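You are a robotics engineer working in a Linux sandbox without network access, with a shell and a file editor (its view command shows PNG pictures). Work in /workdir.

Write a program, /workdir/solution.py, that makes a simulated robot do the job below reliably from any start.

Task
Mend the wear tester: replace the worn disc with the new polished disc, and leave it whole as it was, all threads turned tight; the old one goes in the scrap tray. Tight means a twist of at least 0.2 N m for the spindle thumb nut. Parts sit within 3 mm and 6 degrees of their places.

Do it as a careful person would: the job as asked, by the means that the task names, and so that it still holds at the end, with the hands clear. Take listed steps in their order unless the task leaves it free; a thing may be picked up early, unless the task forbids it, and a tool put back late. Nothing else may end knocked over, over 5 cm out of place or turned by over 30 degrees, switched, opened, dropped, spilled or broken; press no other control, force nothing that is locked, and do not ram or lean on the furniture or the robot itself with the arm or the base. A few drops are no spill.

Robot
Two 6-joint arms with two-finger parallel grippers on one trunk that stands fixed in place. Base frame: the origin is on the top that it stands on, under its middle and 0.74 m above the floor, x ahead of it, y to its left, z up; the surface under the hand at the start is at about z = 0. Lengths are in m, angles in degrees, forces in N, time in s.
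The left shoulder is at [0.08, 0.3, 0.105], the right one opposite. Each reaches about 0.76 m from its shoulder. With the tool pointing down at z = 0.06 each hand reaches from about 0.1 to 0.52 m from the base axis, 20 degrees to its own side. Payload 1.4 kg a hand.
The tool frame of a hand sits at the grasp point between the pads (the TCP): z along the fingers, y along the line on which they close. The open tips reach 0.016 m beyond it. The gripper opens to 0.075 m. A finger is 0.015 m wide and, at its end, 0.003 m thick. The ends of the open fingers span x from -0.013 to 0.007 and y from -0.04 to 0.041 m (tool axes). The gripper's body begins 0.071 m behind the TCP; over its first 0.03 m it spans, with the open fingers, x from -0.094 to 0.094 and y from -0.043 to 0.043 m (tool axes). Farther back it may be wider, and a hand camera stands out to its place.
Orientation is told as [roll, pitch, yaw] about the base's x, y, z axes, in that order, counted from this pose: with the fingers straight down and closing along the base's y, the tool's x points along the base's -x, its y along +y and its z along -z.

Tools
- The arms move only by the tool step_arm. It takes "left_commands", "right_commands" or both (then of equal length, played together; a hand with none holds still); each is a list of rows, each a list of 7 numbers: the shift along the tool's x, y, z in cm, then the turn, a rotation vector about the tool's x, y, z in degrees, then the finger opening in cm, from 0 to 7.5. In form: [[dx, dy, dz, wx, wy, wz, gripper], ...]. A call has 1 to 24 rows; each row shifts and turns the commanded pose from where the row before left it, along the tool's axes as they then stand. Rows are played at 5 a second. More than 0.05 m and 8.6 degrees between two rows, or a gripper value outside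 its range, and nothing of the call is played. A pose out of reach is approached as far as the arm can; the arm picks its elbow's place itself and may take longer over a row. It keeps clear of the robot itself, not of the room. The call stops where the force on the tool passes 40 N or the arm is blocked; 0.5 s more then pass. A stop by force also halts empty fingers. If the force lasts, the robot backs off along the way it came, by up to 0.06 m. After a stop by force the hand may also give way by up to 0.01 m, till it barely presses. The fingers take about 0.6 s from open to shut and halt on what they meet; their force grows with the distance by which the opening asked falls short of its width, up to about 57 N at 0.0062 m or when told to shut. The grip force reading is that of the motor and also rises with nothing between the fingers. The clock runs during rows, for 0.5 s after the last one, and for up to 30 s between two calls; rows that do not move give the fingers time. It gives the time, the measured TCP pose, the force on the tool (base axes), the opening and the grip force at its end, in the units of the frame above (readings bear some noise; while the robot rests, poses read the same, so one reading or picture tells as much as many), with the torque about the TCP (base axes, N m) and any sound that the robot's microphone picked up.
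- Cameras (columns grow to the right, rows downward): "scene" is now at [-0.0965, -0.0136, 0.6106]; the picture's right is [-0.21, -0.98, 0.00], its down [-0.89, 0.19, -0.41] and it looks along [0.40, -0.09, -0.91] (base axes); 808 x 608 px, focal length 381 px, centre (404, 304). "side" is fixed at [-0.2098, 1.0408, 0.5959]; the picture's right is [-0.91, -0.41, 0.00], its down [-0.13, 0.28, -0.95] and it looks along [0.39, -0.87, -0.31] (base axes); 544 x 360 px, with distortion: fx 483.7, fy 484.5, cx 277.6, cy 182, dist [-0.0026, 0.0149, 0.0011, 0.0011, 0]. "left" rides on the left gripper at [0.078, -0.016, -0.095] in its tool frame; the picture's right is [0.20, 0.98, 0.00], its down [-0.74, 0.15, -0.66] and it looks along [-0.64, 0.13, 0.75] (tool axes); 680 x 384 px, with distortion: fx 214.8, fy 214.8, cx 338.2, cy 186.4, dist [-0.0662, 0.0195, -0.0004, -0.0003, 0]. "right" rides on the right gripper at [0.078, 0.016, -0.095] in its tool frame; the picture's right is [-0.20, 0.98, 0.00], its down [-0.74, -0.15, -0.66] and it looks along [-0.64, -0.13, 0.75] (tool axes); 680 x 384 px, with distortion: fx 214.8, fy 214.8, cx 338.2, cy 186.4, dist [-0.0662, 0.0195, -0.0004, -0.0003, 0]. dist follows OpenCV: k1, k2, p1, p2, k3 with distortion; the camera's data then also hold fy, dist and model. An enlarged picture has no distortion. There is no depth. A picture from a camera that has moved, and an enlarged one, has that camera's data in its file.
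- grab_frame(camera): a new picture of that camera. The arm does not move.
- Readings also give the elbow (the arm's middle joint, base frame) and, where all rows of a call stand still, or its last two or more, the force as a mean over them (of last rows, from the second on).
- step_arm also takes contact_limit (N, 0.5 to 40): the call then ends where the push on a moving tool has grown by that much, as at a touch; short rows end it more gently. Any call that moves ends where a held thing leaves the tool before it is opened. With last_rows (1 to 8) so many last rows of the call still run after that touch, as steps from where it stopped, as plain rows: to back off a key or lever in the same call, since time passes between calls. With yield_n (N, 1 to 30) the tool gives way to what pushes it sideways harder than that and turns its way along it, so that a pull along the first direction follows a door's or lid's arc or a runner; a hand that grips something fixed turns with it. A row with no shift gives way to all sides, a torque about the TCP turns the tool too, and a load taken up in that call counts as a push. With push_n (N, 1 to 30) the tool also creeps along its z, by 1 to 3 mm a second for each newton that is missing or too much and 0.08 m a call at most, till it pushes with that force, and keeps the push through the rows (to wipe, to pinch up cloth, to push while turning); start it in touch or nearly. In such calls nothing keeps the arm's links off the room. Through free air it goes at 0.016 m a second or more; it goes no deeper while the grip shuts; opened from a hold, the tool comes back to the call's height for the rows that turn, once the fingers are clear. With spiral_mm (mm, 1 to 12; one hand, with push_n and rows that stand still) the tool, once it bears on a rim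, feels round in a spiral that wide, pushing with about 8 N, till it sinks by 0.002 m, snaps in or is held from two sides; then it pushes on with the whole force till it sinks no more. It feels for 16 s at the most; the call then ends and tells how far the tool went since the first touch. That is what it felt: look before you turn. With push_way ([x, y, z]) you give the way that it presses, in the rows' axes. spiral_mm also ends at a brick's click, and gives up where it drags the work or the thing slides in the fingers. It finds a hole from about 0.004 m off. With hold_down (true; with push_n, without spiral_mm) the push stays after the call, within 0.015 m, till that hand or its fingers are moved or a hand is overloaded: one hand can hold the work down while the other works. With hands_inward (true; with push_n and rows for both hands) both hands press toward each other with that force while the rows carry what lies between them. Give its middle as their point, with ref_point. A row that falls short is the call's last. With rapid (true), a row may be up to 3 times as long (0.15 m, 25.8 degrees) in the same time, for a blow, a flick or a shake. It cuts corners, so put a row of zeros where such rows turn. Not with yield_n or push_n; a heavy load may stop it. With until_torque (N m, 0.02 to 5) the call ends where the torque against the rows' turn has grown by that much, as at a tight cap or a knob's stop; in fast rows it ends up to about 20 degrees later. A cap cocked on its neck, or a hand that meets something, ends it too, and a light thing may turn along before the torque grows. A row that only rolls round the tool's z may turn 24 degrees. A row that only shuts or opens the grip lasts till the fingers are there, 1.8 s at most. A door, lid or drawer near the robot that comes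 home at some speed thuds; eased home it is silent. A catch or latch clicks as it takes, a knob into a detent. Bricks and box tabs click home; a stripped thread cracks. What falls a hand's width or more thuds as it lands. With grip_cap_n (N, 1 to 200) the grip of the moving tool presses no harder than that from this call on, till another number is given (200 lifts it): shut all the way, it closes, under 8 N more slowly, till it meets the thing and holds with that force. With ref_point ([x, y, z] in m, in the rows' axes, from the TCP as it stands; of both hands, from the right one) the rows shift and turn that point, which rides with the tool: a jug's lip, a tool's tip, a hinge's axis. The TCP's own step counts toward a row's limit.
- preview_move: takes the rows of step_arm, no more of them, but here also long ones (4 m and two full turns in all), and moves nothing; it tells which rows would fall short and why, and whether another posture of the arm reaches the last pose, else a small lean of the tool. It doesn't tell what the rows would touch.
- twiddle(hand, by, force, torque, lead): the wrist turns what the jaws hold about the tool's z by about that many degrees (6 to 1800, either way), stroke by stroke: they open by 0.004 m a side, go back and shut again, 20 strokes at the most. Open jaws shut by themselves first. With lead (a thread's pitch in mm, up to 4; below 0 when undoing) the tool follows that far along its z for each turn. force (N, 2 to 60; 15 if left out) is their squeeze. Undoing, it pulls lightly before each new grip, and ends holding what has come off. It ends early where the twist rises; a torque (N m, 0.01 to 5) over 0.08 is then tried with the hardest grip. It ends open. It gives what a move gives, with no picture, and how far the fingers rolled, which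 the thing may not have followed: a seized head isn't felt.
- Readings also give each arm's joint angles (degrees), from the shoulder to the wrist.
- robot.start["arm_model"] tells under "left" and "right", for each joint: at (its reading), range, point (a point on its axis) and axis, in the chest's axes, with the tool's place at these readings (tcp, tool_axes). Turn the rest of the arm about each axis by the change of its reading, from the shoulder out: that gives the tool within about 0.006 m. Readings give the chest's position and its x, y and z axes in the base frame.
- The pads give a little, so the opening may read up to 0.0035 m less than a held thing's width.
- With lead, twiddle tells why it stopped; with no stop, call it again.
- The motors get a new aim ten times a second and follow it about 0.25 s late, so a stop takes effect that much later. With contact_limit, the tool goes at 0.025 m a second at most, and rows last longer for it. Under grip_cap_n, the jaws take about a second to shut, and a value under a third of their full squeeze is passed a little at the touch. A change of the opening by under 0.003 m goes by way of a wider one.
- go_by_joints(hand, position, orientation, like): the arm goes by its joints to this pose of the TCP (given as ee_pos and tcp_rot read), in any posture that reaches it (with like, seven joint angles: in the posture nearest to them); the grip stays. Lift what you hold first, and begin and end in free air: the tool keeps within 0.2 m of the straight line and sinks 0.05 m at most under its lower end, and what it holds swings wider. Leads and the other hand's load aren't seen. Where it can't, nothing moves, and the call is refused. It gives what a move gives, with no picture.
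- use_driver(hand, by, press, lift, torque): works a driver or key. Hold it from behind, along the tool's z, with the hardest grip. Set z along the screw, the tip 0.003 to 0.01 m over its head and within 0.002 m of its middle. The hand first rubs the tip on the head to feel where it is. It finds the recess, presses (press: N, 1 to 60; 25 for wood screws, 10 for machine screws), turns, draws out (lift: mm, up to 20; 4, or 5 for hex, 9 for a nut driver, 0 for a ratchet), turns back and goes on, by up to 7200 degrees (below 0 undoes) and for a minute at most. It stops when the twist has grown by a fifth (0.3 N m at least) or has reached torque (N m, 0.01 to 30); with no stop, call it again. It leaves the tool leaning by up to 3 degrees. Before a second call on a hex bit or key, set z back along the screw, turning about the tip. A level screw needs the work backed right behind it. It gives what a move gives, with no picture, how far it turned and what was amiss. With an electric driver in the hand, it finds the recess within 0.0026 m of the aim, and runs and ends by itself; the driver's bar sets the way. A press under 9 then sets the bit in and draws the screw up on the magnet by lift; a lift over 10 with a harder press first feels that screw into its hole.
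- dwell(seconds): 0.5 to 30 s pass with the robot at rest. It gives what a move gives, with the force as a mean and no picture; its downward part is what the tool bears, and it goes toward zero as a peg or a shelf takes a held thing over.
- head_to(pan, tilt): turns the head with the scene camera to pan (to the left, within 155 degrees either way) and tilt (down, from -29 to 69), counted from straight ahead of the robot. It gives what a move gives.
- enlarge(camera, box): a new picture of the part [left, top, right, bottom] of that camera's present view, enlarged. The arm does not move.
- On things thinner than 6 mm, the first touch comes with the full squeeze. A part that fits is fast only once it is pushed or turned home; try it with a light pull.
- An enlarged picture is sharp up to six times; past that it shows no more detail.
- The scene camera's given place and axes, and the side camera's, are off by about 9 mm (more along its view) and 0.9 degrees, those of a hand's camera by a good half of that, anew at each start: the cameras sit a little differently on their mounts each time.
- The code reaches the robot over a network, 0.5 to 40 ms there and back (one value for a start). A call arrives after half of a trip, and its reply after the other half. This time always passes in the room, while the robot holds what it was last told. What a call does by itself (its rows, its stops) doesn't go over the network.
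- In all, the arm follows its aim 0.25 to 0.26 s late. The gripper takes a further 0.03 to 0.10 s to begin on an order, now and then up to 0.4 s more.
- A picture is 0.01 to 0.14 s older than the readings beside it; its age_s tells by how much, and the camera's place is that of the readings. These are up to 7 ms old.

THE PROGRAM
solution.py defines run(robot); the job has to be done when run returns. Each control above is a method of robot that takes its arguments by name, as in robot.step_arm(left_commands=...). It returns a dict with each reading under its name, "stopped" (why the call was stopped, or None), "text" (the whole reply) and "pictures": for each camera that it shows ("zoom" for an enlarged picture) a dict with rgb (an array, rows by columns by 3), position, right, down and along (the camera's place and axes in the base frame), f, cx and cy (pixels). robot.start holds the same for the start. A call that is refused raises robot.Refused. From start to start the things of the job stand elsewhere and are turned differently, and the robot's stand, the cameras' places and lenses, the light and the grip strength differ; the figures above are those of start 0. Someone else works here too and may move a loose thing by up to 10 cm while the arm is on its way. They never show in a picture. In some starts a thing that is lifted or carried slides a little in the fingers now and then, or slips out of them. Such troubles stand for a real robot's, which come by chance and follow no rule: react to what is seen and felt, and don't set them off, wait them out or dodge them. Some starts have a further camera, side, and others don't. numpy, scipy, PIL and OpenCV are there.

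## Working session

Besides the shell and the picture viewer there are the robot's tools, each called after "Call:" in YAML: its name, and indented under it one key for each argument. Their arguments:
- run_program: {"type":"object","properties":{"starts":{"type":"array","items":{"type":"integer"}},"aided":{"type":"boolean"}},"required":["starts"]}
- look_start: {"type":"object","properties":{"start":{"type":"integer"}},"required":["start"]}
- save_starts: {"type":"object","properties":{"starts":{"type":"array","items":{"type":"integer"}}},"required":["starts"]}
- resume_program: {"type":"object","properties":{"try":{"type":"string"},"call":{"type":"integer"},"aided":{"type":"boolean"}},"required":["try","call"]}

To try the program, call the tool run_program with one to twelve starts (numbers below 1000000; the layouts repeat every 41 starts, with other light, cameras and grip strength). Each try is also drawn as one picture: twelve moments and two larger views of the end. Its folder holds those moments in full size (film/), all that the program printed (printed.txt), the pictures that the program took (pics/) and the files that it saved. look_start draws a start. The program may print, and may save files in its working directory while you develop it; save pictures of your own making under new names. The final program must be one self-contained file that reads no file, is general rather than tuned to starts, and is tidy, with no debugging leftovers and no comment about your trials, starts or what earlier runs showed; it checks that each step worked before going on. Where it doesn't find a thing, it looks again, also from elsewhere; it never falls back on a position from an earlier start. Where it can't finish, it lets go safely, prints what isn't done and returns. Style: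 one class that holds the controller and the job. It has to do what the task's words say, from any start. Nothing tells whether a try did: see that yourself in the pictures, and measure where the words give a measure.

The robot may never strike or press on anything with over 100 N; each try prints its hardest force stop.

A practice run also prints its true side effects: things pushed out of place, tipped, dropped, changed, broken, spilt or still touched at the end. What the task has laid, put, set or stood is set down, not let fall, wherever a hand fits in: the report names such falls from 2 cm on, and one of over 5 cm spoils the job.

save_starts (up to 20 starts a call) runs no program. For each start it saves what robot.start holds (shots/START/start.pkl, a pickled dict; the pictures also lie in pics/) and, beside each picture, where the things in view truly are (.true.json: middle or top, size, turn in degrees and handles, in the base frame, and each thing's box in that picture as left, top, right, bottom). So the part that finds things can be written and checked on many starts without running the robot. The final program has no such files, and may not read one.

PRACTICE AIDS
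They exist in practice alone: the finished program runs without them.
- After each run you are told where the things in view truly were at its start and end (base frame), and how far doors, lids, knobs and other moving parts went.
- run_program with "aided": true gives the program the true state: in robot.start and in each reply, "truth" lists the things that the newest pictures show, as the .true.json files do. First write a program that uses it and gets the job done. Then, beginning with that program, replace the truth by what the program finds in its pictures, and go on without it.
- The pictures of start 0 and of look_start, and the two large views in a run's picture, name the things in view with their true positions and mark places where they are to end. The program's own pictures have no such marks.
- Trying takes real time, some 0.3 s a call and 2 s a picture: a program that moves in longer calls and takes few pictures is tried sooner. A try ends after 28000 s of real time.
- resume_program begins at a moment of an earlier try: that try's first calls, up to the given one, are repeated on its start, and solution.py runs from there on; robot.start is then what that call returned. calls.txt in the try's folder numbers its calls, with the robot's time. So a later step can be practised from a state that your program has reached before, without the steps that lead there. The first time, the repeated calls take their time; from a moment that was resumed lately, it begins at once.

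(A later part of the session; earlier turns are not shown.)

```bash
cd /workdir; cat dev/p5_arms.py
```

```text
# ---------------------------------------------------------------- the arms

def arm_geometry(model, chest):
    """Link lengths and joint limits from the robot's own description of an arm."""
    points, angles = np.array(model['point']) + chest, model['at']
    tool_z = np.array(model['tool_axes'][2])
    tcp = np.array(model['tcp']) + chest
    upper, fore = points[3] - points[1], points[4] - points[3]
    drop = (points[5] - points[4]) @ tool_z
    return NS(base=points[0] * (1, 1, 0), shoulder=(np.hypot(*(points[1] - points[0])[:2]), points[1][2]),
              upper=np.linalg.norm(upper), fore=np.linalg.norm(fore), drop=drop,
              wrist=np.array(model['tool_axes']) @ (points[4] + drop * tool_z - tcp) * (1, 0, 1),
              crook=angles[1] + angles[3] - np.arctan2(np.hypot(*fore[:2]), fore[2]) / DEG,
              limits=np.array(model['range'])[[1, 3, 4]], roll=model['range'][6][1])


def posture(arm, T):
    """For a tool pose: the least room to a joint's end (degrees), the wrist's roll and the joints' places."""
    wrist = carry(T, arm.wrist)
    bearing = np.arctan2(*(wrist - arm.base)[1::-1])
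    plane = turn(z=bearing / DEG)
    pitch, lean, roll = Rotation.from_matrix((inv(plane) @ T @ FINGERS_DOWN)[:3, :3]).as_euler('YXZ')
    outward = plane[:3, 0]
    shoulder = arm.base + arm.shoulder[0] * outward + arm.shoulder[1] * UP
    knuckle = wrist + arm.drop * (np.sin(pitch) * outward + np.cos(pitch) * UP)
    reach = np.linalg.norm(knuckle - shoulder)
    if not abs(arm.upper - arm.fore) + 0.02 < reach < arm.upper + arm.fore - 0.004:
        return NS(room=-90.0, roll=roll / DEG, joints=np.array([shoulder, shoulder, knuckle, wrist]))
    slope = np.arctan2((knuckle - shoulder) @ outward, (knuckle - shoulder) @ UP)
    upper = slope - np.arccos((arm.upper ** 2 + reach ** 2 - arm.fore ** 2) / (2 * arm.upper * reach))
    fore = slope + np.arccos((arm.fore ** 2 + reach ** 2 - arm.upper ** 2) / (2 * arm.fore * reach))
    angles = np.array([upper / DEG, (fore - upper) / DEG + arm.crook, 180 + (pitch - fore) / DEG - arm.crook])
    room = min(*(angles - arm.limits[:, 0]), *(arm.limits[:, 1] - angles),
               80 - abs(lean) / DEG, arm.roll - abs(roll) / DEG)
    elbow = shoulder + arm.upper * (np.sin(upper) * outward + np.cos(upper) * UP)
    return NS(room=room, roll=roll / DEG, joints=np.array([shoulder, elbow, knuckle, wrist]))


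def nominal_mount(hand):
    """The hand camera's pose in the tool frame, as built."""
    s = 1 if hand == 'right' else -1
    T = shift(0.078, 0.016 * s, -0.095)
    axes = [[-0.2048 * s, 0.9788, 0], [-0.7394, -0.1543 * s, -0.6554], [-0.6414, -0.1346 * s, 0.7553]]
    T[:3, :3] = Rotation.from_matrix(np.transpose(axes)).as_matrix()
    return T


def polar(arm, T):
    """A tool pose as bearing, radius and height about the arm's base, then pitch, side lean and roll."""
    x, y, z = T[:3, 3] - arm.base
    bearing = np.arctan2(y, x) / DEG
    angles = Rotation.from_matrix((turn(z=-bearing) @ T @ FINGERS_DOWN)[:3, :3]).as_euler('YXZ', degrees=True)
    return np.r_[bearing, np.hypot(x, y), z, angles]


def from_polar(arm, q):
    return (shift(*arm.base) @ turn(z=q[0]) @ shift(q[1], 0, q[2]) @ turn(y=q[3]) @ turn(x=q[4]) @ turn(z=q[5])
            @ FINGERS_DOWN)
```

```bash
cd /workdir; cat dev/p6_table.py
```

```text
# ---------------------------------------------------------------- the table seen from above

CELL = 4 * MM
GRID = np.stack(np.meshgrid(np.arange(-0.2, 0.8, CELL), np.arange(-0.9, 0.8, CELL), [0.0], indexing='ij'), -1)[:, :, 0]


def cell_values(field, points):
    index = np.clip(((points[..., :2] - GRID[0, 0, :2]) / CELL).round().astype(int), 0, np.array(field.shape) - 1)
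    return field[index[..., 0], index[..., 1]]


def likeness(colours, colour):
    """1 for this colour in brighter or dimmer light, toward 0 for others."""
    ratio = np.log((colours + 20.0) / (np.array(colour) + 20.0))
    light = ratio.mean(-1)
    tolerance = 0.085 if colour == GREEN else 0.13 + 0.15 * np.ptp(np.log(colour))
    return np.exp(-np.sum((ratio - light[..., None]) ** 2, -1) / tolerance ** 2 - (light / 0.7) ** 2)


def outline_mask(view, clouds):
    """The pixels covered by the convex hulls of these point clouds."""
    mask = np.zeros(view.size[::-1], np.uint8)
    for cloud in clouds:
        cloud = cloud[(cloud - view.pose[:3, 3]) @ view.pose[:3, 2] > 0.01]
        if len(cloud):
            pixels = np.clip(project(view, cloud), -3000, 3000).round().astype(np.int32)
            cv2.fillConvexPoly(mask, cv2.convexHull(pixels), 1)
    return mask


def in_sight(view, hidden, height):
    """For each cell of a level plane, its pixel and whether the view shows it."""
    pixels = project(view, GRID + height * UP)
    ahead = (GRID - view.pose[:3, 3]) @ view.pose[:3, 2] > 0.05
    return pixels, ahead & in_picture(view, pixels) & (sample(hidden, pixels) == 0)


def white_balance(view, hidden):
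    """The gains that give the table its own green."""
    pixels, seen = in_sight(view, hidden, 0.0)
    near = seen & (np.abs(GRID[..., 0] - 0.2) < 0.2) & (np.abs(GRID[..., 1] + 0.1) < 0.4)
    return GREEN / np.median(sample(view.rgb, pixels)[near], axis=0) if near.any() else np.ones(3)


def top_view(view, hidden, height):
    """The colours on a level plane, cell by cell, and which cells are in sight."""
    pixels, seen = in_sight(view, hidden, height)
    return sample(view.rgb, pixels) * white_balance(view, hidden), seen


def likely_places(view, hidden, thing, count):
    """Poses on the table where something of this thing's colour and outline stands free."""
    colours, seen = top_view(view, hidden, thing.height / 2)
    bare = likeness(colours, GREEN)
    inside = np.where(seen, (likeness(colours, thing.colour) + 1 - bare) / 2, 0.35).astype(np.float32)
    around = np.where(seen, bare, 0.5).astype(np.float32)
    centre, half = thing.outline.reshape(2, 2).mean(1), np.ptp(thing.outline.reshape(2, 2), axis=1) / 2
    rim = 4 * MM + min(thing.height, 0.05) / 3
    n = int((np.linalg.norm(half) + 2 * rim + 0.02) / CELL)
    offsets = np.stack(np.meshgrid(*[np.arange(-n, n + 1) * CELL] * 2, indexing='ij'), -1)
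    yaws, scores = np.arange(0, min(thing.symmetry, 180) or 1, 7.5), []
    for yaw in yaws:
        local = offsets @ turn(z=yaw)[:2, :2]
        out = (np.abs(local) - half).max(-1) if thing.symmetry else np.linalg.norm(local, axis=-1) - half[0]
        core, ring = (out < 0).astype(np.float32), ((out > rim) & (out < rim + 14 * MM)).astype(np.float32)
        freedom = np.maximum(cv2.filter2D(around, -1, ring / ring.sum()), 0)
        scores.append(cv2.filter2D(inside, -1, core / core.sum()) * freedom ** 0.7)
    score = np.max(scores, 0)
    peaks = np.argwhere((score == maximum_filter(score, 11)) & (score > max(0.3, 0.7 * score.max())))
    places = []
    for i, j in sorted(peaks, key=lambda peak: -score[tuple(peak)])[:count]:
        yaw = yaws[np.argmax([s[i, j] for s in scores])]
        places += [shift(*GRID[i, j]) @ turn(z=yaw + flip) @ shift(*-centre)
                   for flip in ((0, 180) if thing.symmetry == 360 else (0,))]
    return places


def zoom_box(view, points, most=5.0):
    """A box of the picture's own shape around these points."""
    pixels = np.clip(project(view, points), 0, view.size)
    scale = np.clip((np.ptp(pixels, axis=0) / view.size).max(), 1 / most, 1.0)
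    corner = np.clip((pixels.min(0) + pixels.max(0) - scale * view.size) / 2, 0, (1 - scale) * view.size)
    return [int(round(v)) for v in (*corner, *(corner + scale * view.size))]


def padded(points, margin):
    return np.vstack([points + sign * margin * axis for axis in np.eye(3) for sign in (-1, 1)])


def sightings(view, earlier, hidden, thing, near):
    """Pixels where something of this thing's size and colour shows, the likeliest first. It has to be absent
    from the earlier pictures or, with none, to differ from the table."""
    def soft(rgb):
        return np.log(cv2.GaussianBlur(rgb, (0, 0), 1.0) + 20)

    colours = view.rgb * white_balance(view, hidden)
    novelty = 1 - likeness(colours, GREEN)
    if earlier:
        changes = [soft(view.rgb) - soft(rgb) for rgb in earlier]
        novelty = np.min([np.linalg.norm(d - 0.7 * d.mean(-1, keepdims=True), axis=-1) for d in changes], 0) / 0.2
    shiny = np.isnan(thing.solids[0].colour[0])
    score = np.minimum(novelty, 1) * (hidden == 0) * (0.1 + shiny + likeness(colours, thing.colour))
    radius = view.f[0] * thing.width / 2 / np.linalg.norm(near - view.pose[:3, 3])
    score = cv2.GaussianBlur(score.astype(np.float32), (0, 0), 0.6 * radius)
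    peaks = np.argwhere((score == maximum_filter(score, int(2 * radius))) & (score > 0.2 * score.max()))
    far = np.linalg.norm((back_project(view, peaks[:, ::-1], 0.02) - near)[:, :2], axis=1)
    return peaks[np.argsort(-score[tuple(peaks.T)] / (1 + (far / 0.25) ** 2)), ::-1].astype(float)
```

```bash
cd /workdir; cat dev/p7_job.py
```

```text
# ---------------------------------------------------------------- the job

class WearTesterRepair:
    """Strips the tester, swaps its disc and builds it up again.

    Poses are kept in the base frame as the scene camera sees it. Each hand's readings are corrected
    by what its own camera shows. A step that goes wrong raises RuntimeError and is tried again.
    """

    def __init__(self, robot):
        self.robot = robot
        self.right, self.left = self.hands = [self.make_hand(name) for name in ('right', 'left')]
        self.active = self.right
        self.pin_known, self.tight = False, True
        self.nut_rise, self.misses = 0.0, 0
        self.first_pictures = []
        self.scene_error = np.eye(4)
        self.places = {name: ('lost', np.eye(4)) for name in THINGS}
        self.places.update({name: (support, seat(name, support)) for name, support in AS_FOUND.items()})
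        self.table = np.zeros(GRID.shape[:2])
        self.stray = np.ones(GRID.shape[:2])
        self.note(robot.start)
        for hand in self.hands:
            hand.aim = hand.read
            hand.home = hand.read

    def make_hand(self, name):
        start = self.robot.start
        return NS(name=name, arm=arm_geometry(start['arm_model'][name], np.array(start['chest position'])),
                  lens=start['pictures'][name], mount=nominal_mount(name), offset=np.zeros(3), skew=np.eye(4),
                  errors={}, trim=np.zeros(6), opening=WIDE_OPEN, holds=None, width=0.0)

    # ------------------------------------------------------------ readings and moves

    def note(self, reply):
        for hand in self.hands:
            if hand.name + '_ee_pos' in reply:
                hand.read = shift(*reply[hand.name + '_ee_pos'])
                hand.read[:3, :3] = Rotation.from_euler('xyz', reply[hand.name + '_tcp_rot'], degrees=True).as_matrix()
                hand.read = hand.read @ FINGERS_DOWN
                hand.gap = reply[hand.name + '_finger_gap']
                hand.twist = reply[hand.name + '_ft_torque'][2]
        return reply

    def skew_at(self, hand, T):
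        plane = turn(z=polar(hand.arm, T)[0])
        return plane @ hand.skew @ inv(plane)

    def pose(self, hand):
        """Where the tool truly is."""
        return at(self.skew_at(hand, hand.read) @ hand.read, hand.read[:3, 3] + hand.offset)

    def as_read(self, hand, T):
        """What the readings say when the tool truly is at T."""
        T = at(T, T[:3, 3] - hand.offset)
        return at(inv(self.skew_at(hand, T)) @ T, T[:3, 3])

    def learn_pose(self, hand, T):
        """Notes that the tool truly is at T, and remembers the readings' error hereabouts."""
        plane = turn(z=polar(hand.arm, hand.read)[0])
        hand.offset = T[:3, 3] - hand.read[:3, 3]
        hand.skew = at(inv(plane) @ T @ inv(hand.read) @ plane, 0)
        hand.errors = {xy: error for xy, error in hand.errors.items() if np.linalg.norm(T[:2, 3] - xy) > 0.08}
        hand.errors[tuple(T[:2, 3])] = hand.offset, hand.skew

    def expect_error(self, hand, T):
        """Takes on the readings' error that was seen nearest to T."""
        if hand.errors:
            hand.offset, hand.skew = hand.errors[min(hand.errors, key=lambda xy: np.linalg.norm(T[:2, 3] - xy))]

    def play(self, hand, rows, **options):
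        """Plays rows; after a stop the robot's aim is where the tool stands."""
        self.active = hand
        for first in range(0, len(rows), 24):
            reply = self.note(self.robot.step_arm(**{hand.name + '_commands': rows[first:first + 24]}, **options))
            if reply['stopped'] or any('out of reach' in key for key in reply):
                hand.aim, hand.trim = hand.read, np.zeros(6)
                return False
        return True

    def follow(self, hand, aims, pace=8 * MM, rest=1, **options):
        """Takes the robot's aim through these poses by at most pace a row; tells whether it got to the end."""
        rows, swing = [], min(pace * 6, (20 if options.get('rapid') else 8) * DEG)
        for aim in aims:
            d = difference(aim, hand.aim)
            count = int(max(np.linalg.norm(d[:3]) / pace, np.linalg.norm(d[3:]) / swing)) + 1
            poses = [blend(hand.aim, aim, k / count) for k in range(count + 1)]
            for A, B in zip(poses, poses[1:]):
                step = inv(A) @ B
                rows.append([*step[:3, 3] * 100, *rotvec(step) / DEG, hand.opening * 100])
            hand.aim = aim
        rows += [[0] * 6 + [hand.opening * 100]] * rest
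        ended = self.play(hand, [[float(v) for v in row] for row in rows], **options)
        self.check_hold(hand)
        return ended

    def drive(self, hand, goals, pace=8 * MM, rest=1, **options):
        """Like follow, but for true poses of the tool."""
        return self.follow(hand, [nudged(self.as_read(hand, goal), hand.trim) for goal in goals], pace, rest, **options)

    def move(self, hand, goals, pace=8 * MM, **options):
        if not self.drive(hand, goals, pace, **options):
            raise RuntimeError(f'the {hand.name} arm was stopped on its way')

    def descend(self, hand, goal, tolerance=1 * MM, tries=3, height_counts=True):
        """Comes down on the goal and takes up the joints' lag, at the last with a hop."""
        lags = []
        for attempt in range(tries):
            lags.append(np.clip(difference(hand.aim, hand.read), -MOST_LAG, MOST_LAG))
            hand.trim = lags[-1] if attempt < 2 else np.r_[(lags[1] + lags[-1])[:2] / 2, lags[1][2:]]
            self.move(hand, [raised(goal, 10 * MM)] * (attempt > 1) + [goal], 6 * MM)
            miss = difference(goal, self.pose(hand))
            if np.linalg.norm(miss * (1, 1, 0.7 if height_counts else 0.2, 0.05, 0.05, 0.05)) < tolerance:
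                break
            if np.linalg.norm(miss[3:]) < 0.6 * DEG:
                goal = at(self.pose(hand), goal[:3, 3])
        return miss

    def set_fingers(self, hand, opening):
        hand.opening = min(opening, WIDE_OPEN)
        self.follow(hand, [], rest=3)

    def grip(self, hand, name, width):
        self.set_fingers(hand, 0.0)
        hand.width = width
        if abs(hand.gap - width + 0.5 * MM) > 4 * MM:
            self.lose(name)

    def check_hold(self, hand):
        if hand.holds and hand.gap < hand.width / 2:
            name, hand.holds = hand.holds, None
            self.lose(name, 'slipped out of the fingers')

    # ------------------------------------------------------------ what is where

    def root(self, name):
        """The thing that stands on the table and bears this one (or a hand, or 'lost')."""
        support = self.places[name][0]
        return name if support == 'table' else self.root(support) if support in THINGS else support

    def where(self, name):
        support, local = self.places[name]
        if support in THINGS:
            return self.where(support) @ local
        holder = [hand for hand in self.hands if hand.name == support]
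        return self.pose(holder[0]) @ local if holder else local

    def lose(self, name, how='is not where it was'):
        self.places[name] = ('lost', self.where(name))
        raise RuntimeError(f'the {name} {how}')

    def astray(self, name):
        """Whether a thing lies about otherwise than upright on the table."""
        support, T = self.places[name]
        return support == 'table' and (tilt_of(T) > 1 or T[2, 3] > 10 * MM)

    def bodies(self, root):
        return [(THINGS[name].solids, self.where(name)) for name in self.places if self.root(name) == root]

    def standing(self, but=None):
        """All bodies on the table, but those of one root."""
        return [body for name, (support, _) in self.places.items() if support == 'table' and name != but
                for body in self.bodies(name)]

    def ground(self, name):
        """All that a loose thing can lie on."""
        return self.standing(name) + [TABLE]

    def assign(self, name, support, local):
        self.places[name] = (support, local)
        if name == 'bridge' and self.places['pin'][0] == 'bridge':
            drop = PIN_DROP.get(support, PIN_DROP['hand'])
            self.places['pin'] = ('bridge', shift(BUSH, 0, -drop) @ turn(z=yaw_of(self.places['pin'][1])))

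    def extent(self, name):
        """How far a part, with what it bears and what goes through it, reaches below and above its foot."""
        bodies = [(THINGS[name].solids, np.eye(4))]
        bodies += [(THINGS[other].solids, local) for other, (support, local) in self.places.items() if support == name]
        heights = corners_of(bodies)[:, 2]
        return max(-heights.min(), 0.0), max(heights.max(), engagement(name, self.places[name][0]))

    def gripper(self, hand):
        return finger_solids(hand.gap) + GRIPPER_BODY, self.pose(hand)

    def links(self, hand, read):
        """The arm as segments with their radii."""
        joints = [hand.arm.base, *posture(hand.arm, read).joints]
        return list(zip(joints, joints[1:], (0.05, 0.055, 0.05, 0.045)))

    # ------------------------------------------------------------ looking

    def picture(self, camera, box=None):
        if box is None:
            return self.robot.grab_frame(camera=camera)['pictures'][camera]
        return self.robot.enlarge(camera=camera, box=box)['pictures']['zoom']

    def scene_view(self, box=None):
        view = make_view(self.picture('scene', box))
        view.pose = self.scene_error @ view.pose
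        return view

    def hand_view(self, hand, points=None):
        """A picture by the hand's camera, enlarged on these points."""
        lens = make_view(hand.lens, self.pose(hand) @ hand.mount)
        return make_view(self.picture(hand.name, None if points is None else zoom_box(lens, points)), lens.pose)

    def fit(self, view, bodies, others, pivot, sigma, search, spacing=2.5 * MM):
        return fit_shapes([view], bodies, others, pivot, np.array(sigma), search, spacing)

    def calibrate(self, hand):
        """Finds how the camera sits on the hand from the outline of the open fingers."""
        fingers = self.gripper(hand)
        outline = np.vstack([line for solid in fingers[0] for line in solid.lines])
        view = self.hand_view(hand, padded(carry(fingers[1], outline), 8 * MM))
        found = self.fit(view, [(fingers[0] + BACKDROP, fingers[1])], [], fingers[1], [0.004] * 3 + [0.006] * 3,
                         0.012, 1.5 * MM)
        if found.share > 0.6:
            hand.mount = inv(fingers[1]) @ inv(found.motion) @ fingers[1] @ hand.mount

    def introduce(self, hand):
        """Before a hand's first work: ties its readings to the scene by a look at the tester from afar."""
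        if not hand.errors:
            self.set_fingers(hand, WIDE_OPEN)
            self.calibrate(hand)
            self.look_out(hand, polar(hand.arm, self.where('tester'))[0])
            if not any(self.look_at(hand, 'tester', search) for search in (0.03, 0.06, 0.1)):
                self.lose('tester')

    def hidden(self, view, bodies, margin=12 * MM):
        """Pixels of a view that the robot or these bodies cover."""
        clouds = [padded(carry(T, solid.corners), margin) for solids, T in bodies for solid in solids]
        clouds += [padded(np.array([POLE[0], 0.3 * UP]), 1.4 * POLE[2])]
        for hand in self.hands:
            solids, T = self.gripper(hand)
            clouds += [padded(carry(T, solid.corners), 5 * MM) for solid in solids]
            if np.linalg.norm(view.pose[:3, 3] - T[:3, 3]) > 0.15:
                clouds += [padded(np.array([a, b]), 1.2 * radius) for a, b, radius in self.links(hand, hand.read)]
                clouds += [corners_of([(CAMERA_BODY, T)] + self.bodies(hand.name))]
        return outline_mask(view, clouds)

    def survey(self):
        """Notes where the table is bare and where things other than the job's stand; gives the picture."""
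        view = self.scene_view()
        colours, seen = top_view(view, self.hidden(view, self.standing()), 0.0)
        bare = cv2.medianBlur(likeness(colours, GREEN).astype(np.float32), 3) > 0.3
        self.table[seen] = np.where(bare, 1, -1)[seen]
        self.map_strays()
        self.overview = NS(**{**vars(view), 'rgb': None})
        return view.rgb

    def map_strays(self):
        stray = cv2.morphologyEx((self.table < 0).astype(np.uint8), cv2.MORPH_OPEN, np.ones((5, 5))) > 0
        self.stray = (distance_transform_edt(~stray) - distance_transform_edt(stray)) * CELL

    def enter(self, name, T):
        """Notes a thing that was found; the table that it hides no longer counts as taken by a stray."""
        self.assign(name, 'table', T)
        covered = outline_mask(self.overview, [padded(corners_of(self.bodies(name)), 12 * MM)])
        self.table[(sample(covered, project(self.overview, GRID)) > 0) & (self.table < 0)] = 0
        self.map_strays()

    def view_by(self, hand, points=None):
        """A picture by a hand's camera, or the scene's if there is no hand, enlarged on these points."""
        if hand:
            return self.hand_view(hand, points)
        return self.scene_view(None if points is None else zoom_box(self.overview, points))

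    def spot(self, name, hand=None):
        """Looks for a thing that stands upright anywhere on the table."""
        wide, last = self.view_by(hand), self.places[name]
        others = self.standing() + [self.gripper(each) for each in self.hands]
        hidden = self.hidden(wide, self.standing())
        self.assign(name, 'table', np.eye(4))
        shape = self.bodies(name)
        self.places[name] = last

        def fit_at(view, T, sigma, search):
            found = self.fit(view, [(solids, T @ local) for solids, local in shape] + [TABLE], others, T, sigma, search)
            return found, found.motion @ T

        guesses = [fit_at(wide, T, [0.02, 0.02, 0.008, 0.01, 0.01, 0.12], 0.02)
                   for T in likely_places(wide, hidden, THINGS[name], 4)]
        guesses = [(found.merit, T) for found, T in guesses if abs(found.d[2]) < 0.035]
        if not guesses:
            return False
        T = max(guesses, key=lambda guess: guess[0])[1]
        view = self.view_by(hand, padded(carry(T, corners_of(shape)), 0.025))
        found, T = fit_at(view, T, [0.01] * 3 + [0.02, 0.02, 0.05], 0.01)
        if found.share < 0.55 or found.count < 25:
            return False
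        if name == 'tester' and not hand and not self.right.errors:
            self.scene_error = upright(T, 0) @ inv(T) @ self.scene_error
        else:
            T = at(T, back_project(view, project(view, T[:3, 3]), 0.0)[0])
        self.enter(name, upright(T, 0))
        return True

    def identify(self, name, view, guesses, sigma, search):
        """How a round part lies, by the best fit from these guesses, or None."""
        part = THINGS[name]
        others = self.ground(name) + [self.gripper(hand) for hand in self.hands]
        fits = [(self.fit(view, [(part.solids, T)], others, shift(*middle(part, T)), sigma, search, 1.5 * MM), T)
< truncated lines 305-629 >
...s there."""
        self.hover(hand, goal)
        if not self.look_at(hand, name, 0.028):
            self.lose(self.root(name))

    def approach(self, name, plan):
        """Brings the open fingers to just short of a part."""
        hand = plan.hand

        def goal(back):
            return shift(*plan.way * back) @ self.where(name) @ plan.grasp

        tips = carry(goal(0), FINGERTIP)
        above = ((corners_of([(THINGS[name].solids, self.where(name))]) - tips) @ plan.way).max()
        top = above + self.extent(name)[1] - THINGS[name].height
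        threaded = (name, self.places[name][0]) == ('nut', 'tester')
        hand.opening = NUT_OPENING if threaded else min(plan.opening, WIDE_OPEN)
        self.hover_over(hand, name, goal(top + 0.025))
        self.descend(hand, self.reachable(hand, goal(min(above + 0.006, 0.022))), tries=1)

    def pick(self, name, plan):
        hand, support = plan.hand, self.places[name][0]
        threaded = (name, support) == ('nut', 'tester')
        self.approach(name, plan)
        free = not threaded or self.nut_rise >= THREAD
        if free:
            self.look_at(hand, name)
            self.descend(hand, self.where(name) @ plan.grasp, 1.2 * MM)
            self.grip(hand, name, plan.width)
            held = centred(inv(self.pose(hand)) @ self.where(name), THINGS[name], plan.width)
        if threaded and not (free and self.comes_up(hand, self.nut_level())):
            self.unscrew(hand, self.where(name) @ plan.grasp)
            held = inv(plan.grasp)
        self.assign(name, hand.name, held)
        hand.holds = name
        clear = shift(*plan.way * max(engagement(name, support) + 0.008, 0.03 * (plan.way[2] < 1))) @ self.pose(hand)
        self.move(hand, [clear, self.reachable(hand, shift(*plan.way * (0.018 + self.extent(name)[0])) @ clear)], 6 * MM)
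        self.look_at_load(hand)

    def touch_down(self, hand, goal):
        """Lowers the load toward the goal until it no longer follows, then eases off; gives its height over the goal."""
        high = self.pose(hand)[2, 3] - goal[2, 3]
        for _ in range(8):
            before, aim = high, max(high - PRESS, min(high, 0) - PRESS / 2)
            self.move(hand, [raised(goal, aim)], 4 * MM)
            high = self.pose(hand)[2, 3] - goal[2, 3]
            if before - high < 2 * MM or (high < 2.5 * MM and high - aim > 5 * MM):
                break
        self.move(hand, [raised(goal, high - 2 * MM)], rest=0)
        return high

    def release(self, hand, name, support, local):
        hand.holds = None
        self.assign(name, support, local)
        self.set_fingers(hand, hand.width + 2 * FINGER_ROOM)
        top = corners_of([(THINGS[name].solids, self.where(name))])[:, 2].max() + self.extent(name)[1] - THINGS[name].height
        rise = top + 0.02 - carry(self.pose(hand), FINGERTIP)[2]
        self.move(hand, [self.reachable(hand, raised(self.pose(hand), rise * k / 3)) for k in (1, 2, 3)], 0.012)

    def set_down(self, hand):
        name, part = hand.holds, THINGS[hand.holds]
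        self.survey()
        grip, tilt = resting_grip(part, self.places[name][1])
        self.misses = 0
        goal = self.parking(hand, name, grip, tilt_of(grip) < 152)
        drop = self.extent(name)[0]
        self.hover(hand, raised(goal, drop + 0.04))
        self.descend(hand, raised(goal, drop + 0.012), tries=1)
        sunk = min(lowest(finger_solids(hand.gap), goal), 0)
        high = self.touch_down(hand, raised(goal, -sunk))
        if high > 0.02:
            raise RuntimeError(f'the {name} met something on its way down')
        self.learn_pose(hand, raised(self.pose(hand), -high))
        T = self.where(name)
        T = tipped(T, middle(part, T), -wrap(tilt_of(T), 90))
        self.release(hand, name, 'table', settled(part, raised(T, -lowest(part.solids, T)), [TABLE]))
        if not (self.examine(name) if tilt else self.look_at(hand, name, 0.012)):
            self.lose(name)

    def put_on(self, hand, target):
        name = hand.holds
        depth = engagement(name, target)
        T = self.stance_on(hand, name, target, inv(self.places[name][1]))[1]
        local = inv(self.where(target)) @ T @ self.places[name][1]
        aside = carry(turn(z=137 * self.misses), [1.2 * MM * (self.misses > 1), 0, 0])

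        def goal(height=0.0):
            return self.where(target) @ shift(*aside + height * UP) @ local @ inv(self.places[name][1])

        hover = depth + 0.028 + self.extent(name)[0] / 2
        if target == 'pin' and not self.pin_known:
            self.hover_over(hand, target, goal(hover) @ shift(-0.025))
            self.look_at_pin(hand)
        self.hover_over(hand, target, goal(hover))
        self.look_at_load(hand)
        self.descend(hand, self.reachable(hand, goal(depth + 0.012)), tries=1)
        self.misses += 1
        if name == 'nut':
            self.screw(hand, goal(THREAD))
        else:
            self.look_at(hand, target)
            self.descend(hand, goal(depth + 0.003), height_counts=False)
            self.pin_known = False
            if self.touch_down(hand, goal()) > (10 if target == 'tray' else 3) * MM:
                raise RuntimeError(f'the {name} did not go home')
        self.misses = 0
        self.release(hand, name, target, local)
        self.check_seat(hand, name)

    # ------------------------------------------------------------ the thumb nut

    def rehearse(self, hand, T, way):
        """Rolls the tool from the pose T about the spindle, from end to end of the wrist's range, in the way
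        that loosens (1) or tightens (-1). Gives this stroke with the aims that keep the tool on its course."""
        def rolled(spin):
            axis = self.where('tester')
            return self.reachable(hand, axis @ turn(z=spin - polar(hand.arm, T)[5]) @ inv(axis) @ T, 5.5)

        free = [spin for spin in range(-120, 121, 5) if self.room(hand, rolled(spin)) > 5.5]
        if len(free) < 10:
            raise RuntimeError('the nut is out of reach')
        spins, aims = np.linspace(min(free), max(free), 5)[::way], []
        for spin in spins:
            hand.trim = difference(hand.aim, hand.read)
            self.move(hand, [rolled(0)] * (not aims) + [rolled(spin)], 0.06, rapid=True)
            self.look_at(hand, 'tester')
            aims.append(nudged(hand.aim, difference(rolled(spin), self.pose(hand))))
        return NS(first=rolled(spins[0]), angle=spins[-1] - spins[0], aims=aims)

    def roll(self, hand, aims):
        if not self.follow(hand, aims, 0.06, rapid=True):
            raise RuntimeError(f'the {hand.name} wrist was stopped')

    def roll_back(self, hand, stroke, height):
        """Returns to the stroke's beginning and brings the whole stroke over the spindle at this height."""
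        self.roll(hand, stroke.aims[-2::-1])
        if not self.look_at(hand, 'tester'):
            self.lose('tester')
        miss = difference(at(stroke.first, (*stroke.first[:2, 3], height)), self.pose(hand))
        stroke.aims = [nudged(aim, miss) for aim in stroke.aims]
        self.follow(hand, stroke.aims[:1], rest=0)

    def nut_level(self):
        """The tool's height when it grips the nut."""
        return self.where('nut')[2, 3] + THINGS['nut'].tips + FINGERTIP[2]

    def nut_turned(self, angle):
        self.nut_rise = np.clip(self.nut_rise + PITCH * angle / 360, 0, THREAD)
        self.places['nut'] = ('tester', raised(seat('nut', 'tester'), self.nut_rise))
        self.tight = False

    def take_nut(self, hand, stroke):
        self.set_fingers(hand, NUT_OPENING)
        self.roll_back(hand, stroke, self.nut_level())
        self.grip(hand, 'nut', THINGS['nut'].width)

    def comes_up(self, hand, level):
        """Tries the nut with a light pull; if it comes up from this level, it stays up."""
        aim, before = hand.aim, hand.read[2, 3]
        self.follow(hand, [raised(aim, 13 * MM)], 5 * MM)
        if hand.read[2, 3] - before > 3 * MM:
            self.look_at(hand, 'tester')
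            if self.pose(hand)[2, 3] - level > 3 * MM:
                return True
        self.follow(hand, [aim], rest=0)
        return False

    def unscrew(self, hand, T):
        """Turns the nut off, stroke by stroke, and ends holding it."""
        self.set_fingers(hand, NUT_OPENING)
        stroke = self.rehearse(hand, T, 1)
        for _ in range(int(1.7 * THREAD / PITCH * 360 / stroke.angle)):
            self.take_nut(hand, stroke)
            self.roll(hand, stroke.aims[1:])
            self.nut_turned(stroke.angle)
            if self.nut_rise > THREAD - 2 * PITCH and self.comes_up(hand, self.nut_level()):
                self.nut_rise = THREAD
                return
        raise RuntimeError('the nut does not come off')

    def screw(self, hand, T):
        """Starts the held nut on the thread, which it meets with the tool at T, runs it down and tightens it."""
        stroke = self.rehearse(hand, raised(T, 9 * MM), -1)
        self.roll_back(hand, stroke, stroke.first[2, 3])
        self.descend(hand, raised(stroke.first, -6 * MM))
        self.move(hand, [raised(stroke.first, -18 * MM)], 3 * MM)
        self.follow(hand, [raised(aim, -16 * MM) for aim in stroke.aims[1:]], 0.03)
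        stroke.aims = [raised(aim, -10 * MM) for aim in stroke.aims]
        self.follow(hand, stroke.aims[-1:], rest=0)
        if self.comes_up(hand, T[2, 3]):
            raise RuntimeError('the nut did not catch the thread')
        hand.holds = None
        self.nut_turned(stroke.angle)
        self.tighten(hand, stroke)

    def tighten(self, hand, stroke):
        """Runs the nut down; near its seat in short steps, until the twist is great enough."""
        for _ in range(int(1.7 * THREAD / PITCH * 360 / -stroke.angle)):
            self.take_nut(hand, stroke)
            self.nut_turned(stroke.angle)
            if self.nut_rise > PITCH / 3:
                self.roll(hand, stroke.aims[1:])
                continue
            for A, B in zip(stroke.aims, stroke.aims[1:]):
                for share in (0.25, 0.5, 0.75, 1.0):
                    self.roll(hand, [blend(A, B, share)])
                    if hand.twist > TIGHT:
                        self.nut_rise, self.tight = 0.0, True
                        return
        raise RuntimeError('the nut does not get tight')

    def retighten(self, plan):
        self.approach('nut', plan)
        self.tighten(plan.hand, self.rehearse(plan.hand, self.where('nut') @ plan.grasp, -1))
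        self.release(plan.hand, 'nut', 'tester', seat('nut', 'tester'))
        self.check_seat(plan.hand, 'nut')

    # ------------------------------------------------------------ the whole job

    def is_at(self, name, target):
        support, local = self.places[name]
        if support != target or target == 'table':
            return support == target and not self.astray(name)
        return self.tight if name == 'nut' else (local - seat(name, target))[2, 3] < 3 * MM

    def transfer(self, name, target):
        """Brings a part from wherever it is now to the target; one that lies awkwardly is first stood on the table."""
        for _ in range(6):
            if self.is_at(name, target):
                return
            hand = next((hand for hand in self.hands if hand.holds == name), None)
            if hand is None:
                plan = self.plan_grasp(name, target, [self.left, self.right] if target == 'tray' else [self.right])
                if self.astray(name) or (plan.merit < -5 and self.places[name][0] == 'table' and name != 'bridge'):
                    plan = self.plan_rescue(name)
                hand = plan.hand
                self.make_way(hand)
                if name == 'nut' and self.places[name][0] == target and self.nut_rise < THREAD:
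                    self.retighten(plan)
                    continue
                self.pick(name, plan)
            if target != 'table' and self.can_fit(hand, target):
                self.put_on(hand, target)
            else:
                self.set_down(hand)
        raise RuntimeError(f'the {name} cannot be taken in the right way')

    def can_fit(self, hand, target):
        """Whether the held part sits in the fingers so that it can go on the target."""
        name, held = hand.holds, self.places[hand.holds][1]
        if -held[2, 2] < np.cos((6 if name == 'nut' else MOST_LEAN) * DEG) or (hand is self.left and target != 'tray'):
            return False
        return self.misses % 5 < 4 and self.stance_on(hand, name, target, inv(held))[0] > -5

    def make_way(self, hand):
        """Takes the other arm out of this one's way, and makes this one ready."""
        if hand is self.left and polar(self.right.arm, self.right.read)[0] > -30:
            self.look_out(self.right, -40)
        if hand is self.right and np.linalg.norm(self.left.read[:3, 3] - self.left.home[:3, 3]) > 0.05:
            self.hover(self.left, self.left.home)
        self.introduce(hand)

    def back_off(self):
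        """After a setback: lifts the hand from among the things, and looks for what is lost."""
        hand = self.active
        if not hand.holds:
            self.set_fingers(hand, max(hand.gap + 2 * FINGER_ROOM, NUT_OPENING))
        lifted = [raised(self.pose(hand), rise) for rise in (0.015, 0.03, 0.045)]
        self.drive(hand, [self.reachable(hand, T) for T in lifted if T[2, 3] < 0.22])
        self.find_lost()

    def find_lost(self):
        for name in THINGS:
            if self.places[name][0] == 'lost':
                self.find(name)

    def persist(self, action, *arguments):
        for attempt in range(8):
            try:
                if attempt:
                    self.back_off()
                return action(*arguments)
            except (RuntimeError, self.robot.Refused) as setback:
                print('Setback:', setback)
        raise RuntimeError('too many setbacks')

    def prepare(self):
        self.first_pictures = [self.survey()]
        self.find_lost()
        self.introduce(self.right)
        self.first_pictures.append(self.survey())

    def withdraw(self):
        """Sets down whatever is held and takes the hands clear."""
        for hand in self.hands:
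            if hand.holds:
                self.set_down(hand)
        self.make_way(self.right)
        self.look_out(self.right, -20)

    def run(self, steps=STEPS):
        remaining = list(steps)
        try:
            if not self.first_pictures:
                self.persist(self.prepare)
            while remaining:
                self.persist(self.transfer, *remaining[0])
                remaining.pop(0)
        except RuntimeError:
            print('Not done:', '; '.join(f'{name} to {target}' for name, target in remaining))
        try:
            self.persist(self.withdraw)
        except RuntimeError:
            print('The hands could not be taken clear.')


def run(robot):
    WearTesterRepair(robot).run()
```

```bash
cd /workdir; cat dev/hook.py; cat dev/ed.py; cat dev/lg.sh
```

```text
# ================================================================ DEV HOOK (not in the final program)
import pickle as _pk, time as _tm, traceback as _tb, sys as _sys


class _Spy:
    def __init__(s, r): s._r = r; s.n = 0; s.start = r.start; s.Refused = r.Refused; s.truth = {t['name']: t for t in r.start.get('truth', [])}; s.last = r.start; s.t = 0
    def __getattr__(s, k):
        f = getattr(s._r, k)
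        def g(**kw):
            rep = f(**kw); s.n += 1
            for t in rep.get('truth', []): s.truth[t['name']] = t
            if 'time_s' in rep: s.t = rep['time_s']
            if 'right_ee_pos' in rep: s.last = rep
            ex = {a: b for a, b in rep.items() if not a.startswith(('left_', 'right_', 'chest', 'head', 'time', 'text', 'truth', 'pictures', 'stopped', 'right joints', 'left joints'))}
            if k in ('step_arm', 'twiddle', 'dwell') and (rep.get('stopped') or ex or k != 'step_arm'):
                h = kw.get('hand') or ('left' if 'left_commands' in kw else 'right')
                _log(f"  #{s.n} {k} {({a: b for a, b in kw.items() if 'commands' not in a})} STOP {rep.get('stopped')} {ex} F{rep[h + '_force']} M{rep[h + '_ft_torque']} gap {rep[h + '_finger_gap']}")
            return rep
        return g


_lines = []
_TN = {'tester': 'wear tester base', 'worn disc': 'worn disc', 'new disc': 'polished disc', 'washer': 'clamp washer', 'nut': 'spindle thumb nut', 'bridge': 'pin bridge', 'pin': 'wear pin', 'weight': 'pin weight', 'tray': 'scrap tray', 'stand': 'disc stand'}
def _log(t): _lines.append(t)
def _pv(h, T): return np.round(polar(h.arm, T) * (1, 1e3, 1e3, 1, 1, 1)).astype(int)
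def _v(d): return '[%s|%s]' % (' '.join('%.1f' % x for x in np.asarray(d[:3]) * 1e3), ' '.join('%.1f' % x for x in np.asarray(d[3:]) / DEG))


class Dev(WearTesterRepair):
    fits = []; target = None
    def names(s, bodies):
        out = []
        for solids, T in bodies:
            n = [k for k, t in THINGS.items() if t.solids is solids]
            out.append((n[0] if n else 'TABLE' if solids is TABLE[0] else [h.gap for h in s.hands if solids[0] is finger_solids(h.gap)[0]][0], T))
        return out
    def picture(s, camera, box=None):
        p = super().picture(camera, box); s.picno = (s.robot.n, camera if box is None else 'zoom', camera); return p
    def fit(s, view, bodies, others, pivot, sigma, search, spacing=2.5 * MM):
        f = super().fit(view, bodies, others, pivot, sigma, search, spacing); who = _sys._getframe(1).f_code.co_name
        b = s.names(bodies)
        s.fits.append(dict(pic=s.picno, who=who, pose=view.pose, bodies=b, others=s.names(others), pivot=pivot, sigma=sigma, search=search, spacing=spacing, motion=f.motion, share=f.share, count=f.count, reads={h.name: h.read for h in s.hands}, truth=dict(s.robot.truth)))
        _log(f'  #{s.picno[0]} fit{len(s.fits) - 1} {who} {[n for n, _ in b if isinstance(n, str)][-2:]} d{_v(f.d)} share {f.share:.2f} n {f.count} merit {f.merit:.2f}')
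        return f
    def descend(s, hand, goal, *a, **k):
        n = s.robot.n; m = super().descend(hand, goal, *a, **k)
        _log(f"  #{s.robot.n} descend z {goal[2, 3] * 1e3:.1f} calls {s.robot.n - n} miss{_v(m)} trim{_v(hand.trim)} F{s.robot.last[hand.name + '_force']}"); return m
    def touch_down(s, hand, goal, *a):
        h = super().touch_down(hand, goal, *a); _log(f'  #{s.robot.n} touch high {h * 1e3:.1f} off{_v(difference(s.pose(hand), goal))}'); return h
    def set_fingers(s, hand, o):
        super().set_fingers(hand, o); _log(f"  #{s.robot.n} fingers {o * 1e3:.0f} gap {hand.gap * 1e3:.1f} force {s.robot.last[hand.name + '_grasp_force']} F{s.robot.last[hand.name + '_force']}")
    def travel(s, hand, goal):
        t = _tm.process_time(); super().travel(hand, goal); _log(f'  #{s.robot.n} travel {hand.name} {np.round(polar(hand.arm, goal) * (1, 1e3, 1e3, 1, 1, 1)).astype(int)} cpu {_tm.process_time() - t:.1f}')
    def look_at(s, hand, name, search=0.006):
        r = super().look_at(hand, name, search); tr = s.robot.truth
        if hand.holds and search < 0.01 and s.root(name) == 'tester' and _TN[hand.holds] in tr:
            B = s.where('tester'); b = tr[_TN['tester']]; TB = shift(*b['centre']) @ turn(z=b['yaw']) @ shift(-.010, .00515, -.0545)
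            t = carry(inv(TB), tr[_TN[hand.holds]]['centre']); m = carry(inv(B) @ s.where(hand.holds), [0, 0, THINGS[hand.holds].height / 2])
            _log(f"    load est-true {np.round((m - t) * 1e3, 1)} tilt {tilt_of(s.where(hand.holds)):.1f}/{tr[_TN[hand.holds]]['tilt']}".replace('    ', '  ~'))
        return r
    def plan_grasp(s, *a):
        p = super().plan_grasp(*a); _log(f'  plan merit {p.merit:.1f} {p.hand.name} {_pv(p.hand, s.where(a[0]) @ p.grasp)}'); return p
    def plan_rescue(s, name):
        t = _tm.process_time(); p = super().plan_rescue(name)
        _log(f'  rescue merit {p.merit:.1f} {p.hand.name} {_pv(p.hand, s.where(name) @ p.grasp)} w {p.width * 1e3:.0f} tilt after {resting_grip(THINGS[name], inv(p.grasp))[1]:.0f} cpu {_tm.process_time() - t:.1f}'); return p
    def cmp(s, name):
        t = s.robot.truth.get(_TN[name], {}); T = s.where(name)
        return f"{name} {s.places[name][0]} mid {np.round(middle(THINGS[name], T), 3)} tilt {tilt_of(T):.0f} yaw {yaw_of(T):.0f} | truth {t.get('centre')} tilt {t.get('tilt')} yaw {t.get('yaw')}"
    def examine(s, name):
        _log(f'  #{s.robot.n} examine {s.cmp(name)}'); r = super().examine(name); _log(f'  #{s.robot.n} examined {r} {s.cmp(name)}'); return r
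    def identify(s, name, view, guesses, sigma, search):
        n = len(_lines); k = len(s.fits); t = _tm.process_time(); r = super().identify(name, view, guesses, sigma, search)
        L = sorted(zip(_lines[n:], s.fits[k:]), key=lambda l: -float(l[0].split()[-1])); del _lines[n:]
        for l, f in L[:3]: _log(l + ' tilt %.0f z %.0f' % (tilt_of(f['motion'] @ f['bodies'][0][1]), 1e3 * lowest(THINGS[name].solids, f['motion'] @ f['bodies'][0][1])))
        _log(f'  identify {len(guesses)} guesses cpu {_tm.process_time() - t:.1f}'); return r
    def follow(s, hand, aims, pace=8 * MM, rest=1, **o):
        key = hand.holds, s.target
        if hand.holds and aims and DROPS.get(key) is not None and _sys._getframe(3).f_code.co_name in ('pick', 'travel'):
            DROPS[key] -= np.sum(np.linalg.norm(np.diff([hand.aim[:3, 3]] + [a[:3, 3] for a in aims], axis=0), axis=1))
            if DROPS[key] < 0:
                left = DROPS.pop(key); pts = [hand.aim] + list(aims); k = len(pts) - 1
                while True:
                    d = np.linalg.norm(pts[k][:3, 3] - pts[k - 1][:3, 3])
                    if d + left >= 0: break
                    left += d; k -= 1
                super().follow(hand, pts[1:k] + [blend(pts[k - 1], pts[k], (d + left) / d)], pace, 0)
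                _log(f'!! TEST DROP {key} #{s.robot.n}'); s.play(hand, [[0.] * 6 + [min(hand.gap * 100 + 1.2, 7.5)]] * 4 + [[0.] * 7] * 4); s.check_hold(hand)
        return super().follow(hand, aims, pace, rest, **o)
    def back_off(s):
        _log(f'!! back off #{s.robot.n}')
        try: super().back_off()
        except RuntimeError as e: _log(f'!! #{s.robot.n} {e}'); raise
    def find(s, name):
        try: super().find(name)
        finally:
            _log(f"  #{s.robot.n} found {s.cmp(name)}")
    def roll(s, hand, aims):
        super().roll(hand, aims)
        if len(aims) == 1: _log(f'  #{s.robot.n} twist {hand.twist}')
    def roll_back(s, hand, stroke, height):
        a = stroke.aims[0]; super().roll_back(hand, stroke, height); _log(f'  #{s.robot.n} back miss{_v(difference(stroke.aims[0], a))}')
    def comes_up(s, hand, level):
        z = hand.read[2, 3]; r = super().comes_up(hand, level); _log(f'  #{s.robot.n} pull {r} {(hand.read[2, 3] - z) * 1e3:.1f}'); return r
    def transfer(s, name, target):
        _log(f'== {name} -> {target} #{s.robot.n} t={s.robot.t}')
        _pk.dump(({k: v for k, v in vars(s).items() if k != 'robot'}, STEPS.index((name, target))), open(f'state_{s.robot.n}.pkl', 'wb'))
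        if (name, target) == STOP_AT: raise SystemExit
        s.target = target
        try: return super().transfer(name, target)
        except RuntimeError as e: _log(f'!! #{s.robot.n} {e}'); raise


RESUME, STOP_AT, DROPS, PLAN = None, None, {}, {}
def _layout(robot):
    import json
    c = [t['centre'] for t in robot.start.get('truth', []) if t['name'] == 'wear tester base']
    L = json.load(open('/workdir/dev/layouts.json'))
    return int(min(L, key=lambda k: np.linalg.norm(np.subtract(L[k], c[0])))) if c else None


def run(robot):
    spy = _Spy(robot); k = 0
    global STOP_AT
    if PLAN:
        p = dict(PLAN.get(_layout(robot), {})); last = p.pop('stop', None); DROPS.clear(); DROPS.update({STEPS[k]: v * MM for k, v in p.items()})
        STOP_AT = STEPS[last] if last else None
    if RESUME:
        job = Dev.__new__(Dev); st, k = _pk.load(open(RESUME, 'rb')); vars(job).update(st); job.robot = spy; job.note(robot.start); spy.n = int(RESUME.split('_')[-1][:-4])
    else: job = Dev(spy)
    Dev.fits = []; del _lines[:]
    try: job.run(STEPS[k:])
    except SystemExit: pass
    except Exception: _log(_tb.format_exc()[-900:]); print(_tb.format_exc().splitlines()[-1])
    open('log.txt', 'w').write('\n'.join(_lines) + '\n'); _pk.dump(job.fits, open('fits.pkl', 'wb'))
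    print('calls', spy.n, 't', spy.t, 'cpu %.0f' % _tm.process_time())
import re
class Ed:
    def __init__(s,f): s.f='/workdir/dev/'+f; s.s=open(s.f).read()
    def swap(s,name,new):
        a=s.s.index('    def '+name+'('); m=re.search(r'\n    (def |# ----)|\n\ndef ',s.s[a+5:]); b=a+5+m.start()+1
        s.s=s.s[:a]+(new.strip('\n')+'\n\n' if new else '')+s.s[b:]; return s.w()
    def fn(s,name,new):
        a=s.s.index('\ndef '+name+'(')+1; m=re.search(r'\n\n\n',s.s[a:]); b=a+m.start()+3 if m else len(s.s)
        s.s=s.s[:a]+(new.strip('\n')+('\n\n\n' if m else '\n') if new else '')+s.s[b:]; return s.w()
    def rep(s,a,b):
        assert s.s.count(a)==1,(s.s.count(a),a); s.s=s.s.replace(a,b); return s.w()
    def w(s): open(s.f,'w').write(s.s); return s
#!/bin/bash
# lg.sh run [from-regex]
d=/workdir/runs/$1
sed -E "s/STOP stopped in row ([0-9]+) \((right|left) hand\): the force on the tool changed by as much as was asked; the commanded pose now lies on the row's line, as far along as the tool got \{\}/TOUCH row \1/; s/, 'TABLE'//; s/ merit 0\.[0-9]+//; s/step_arm \{'contact_limit'/{lim/" $d/log.txt | awk -v p="${2:-.}" '$0~p{f=1} f' | grep -v '^    \|^  File' | cut -c1-${W:-420}
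```

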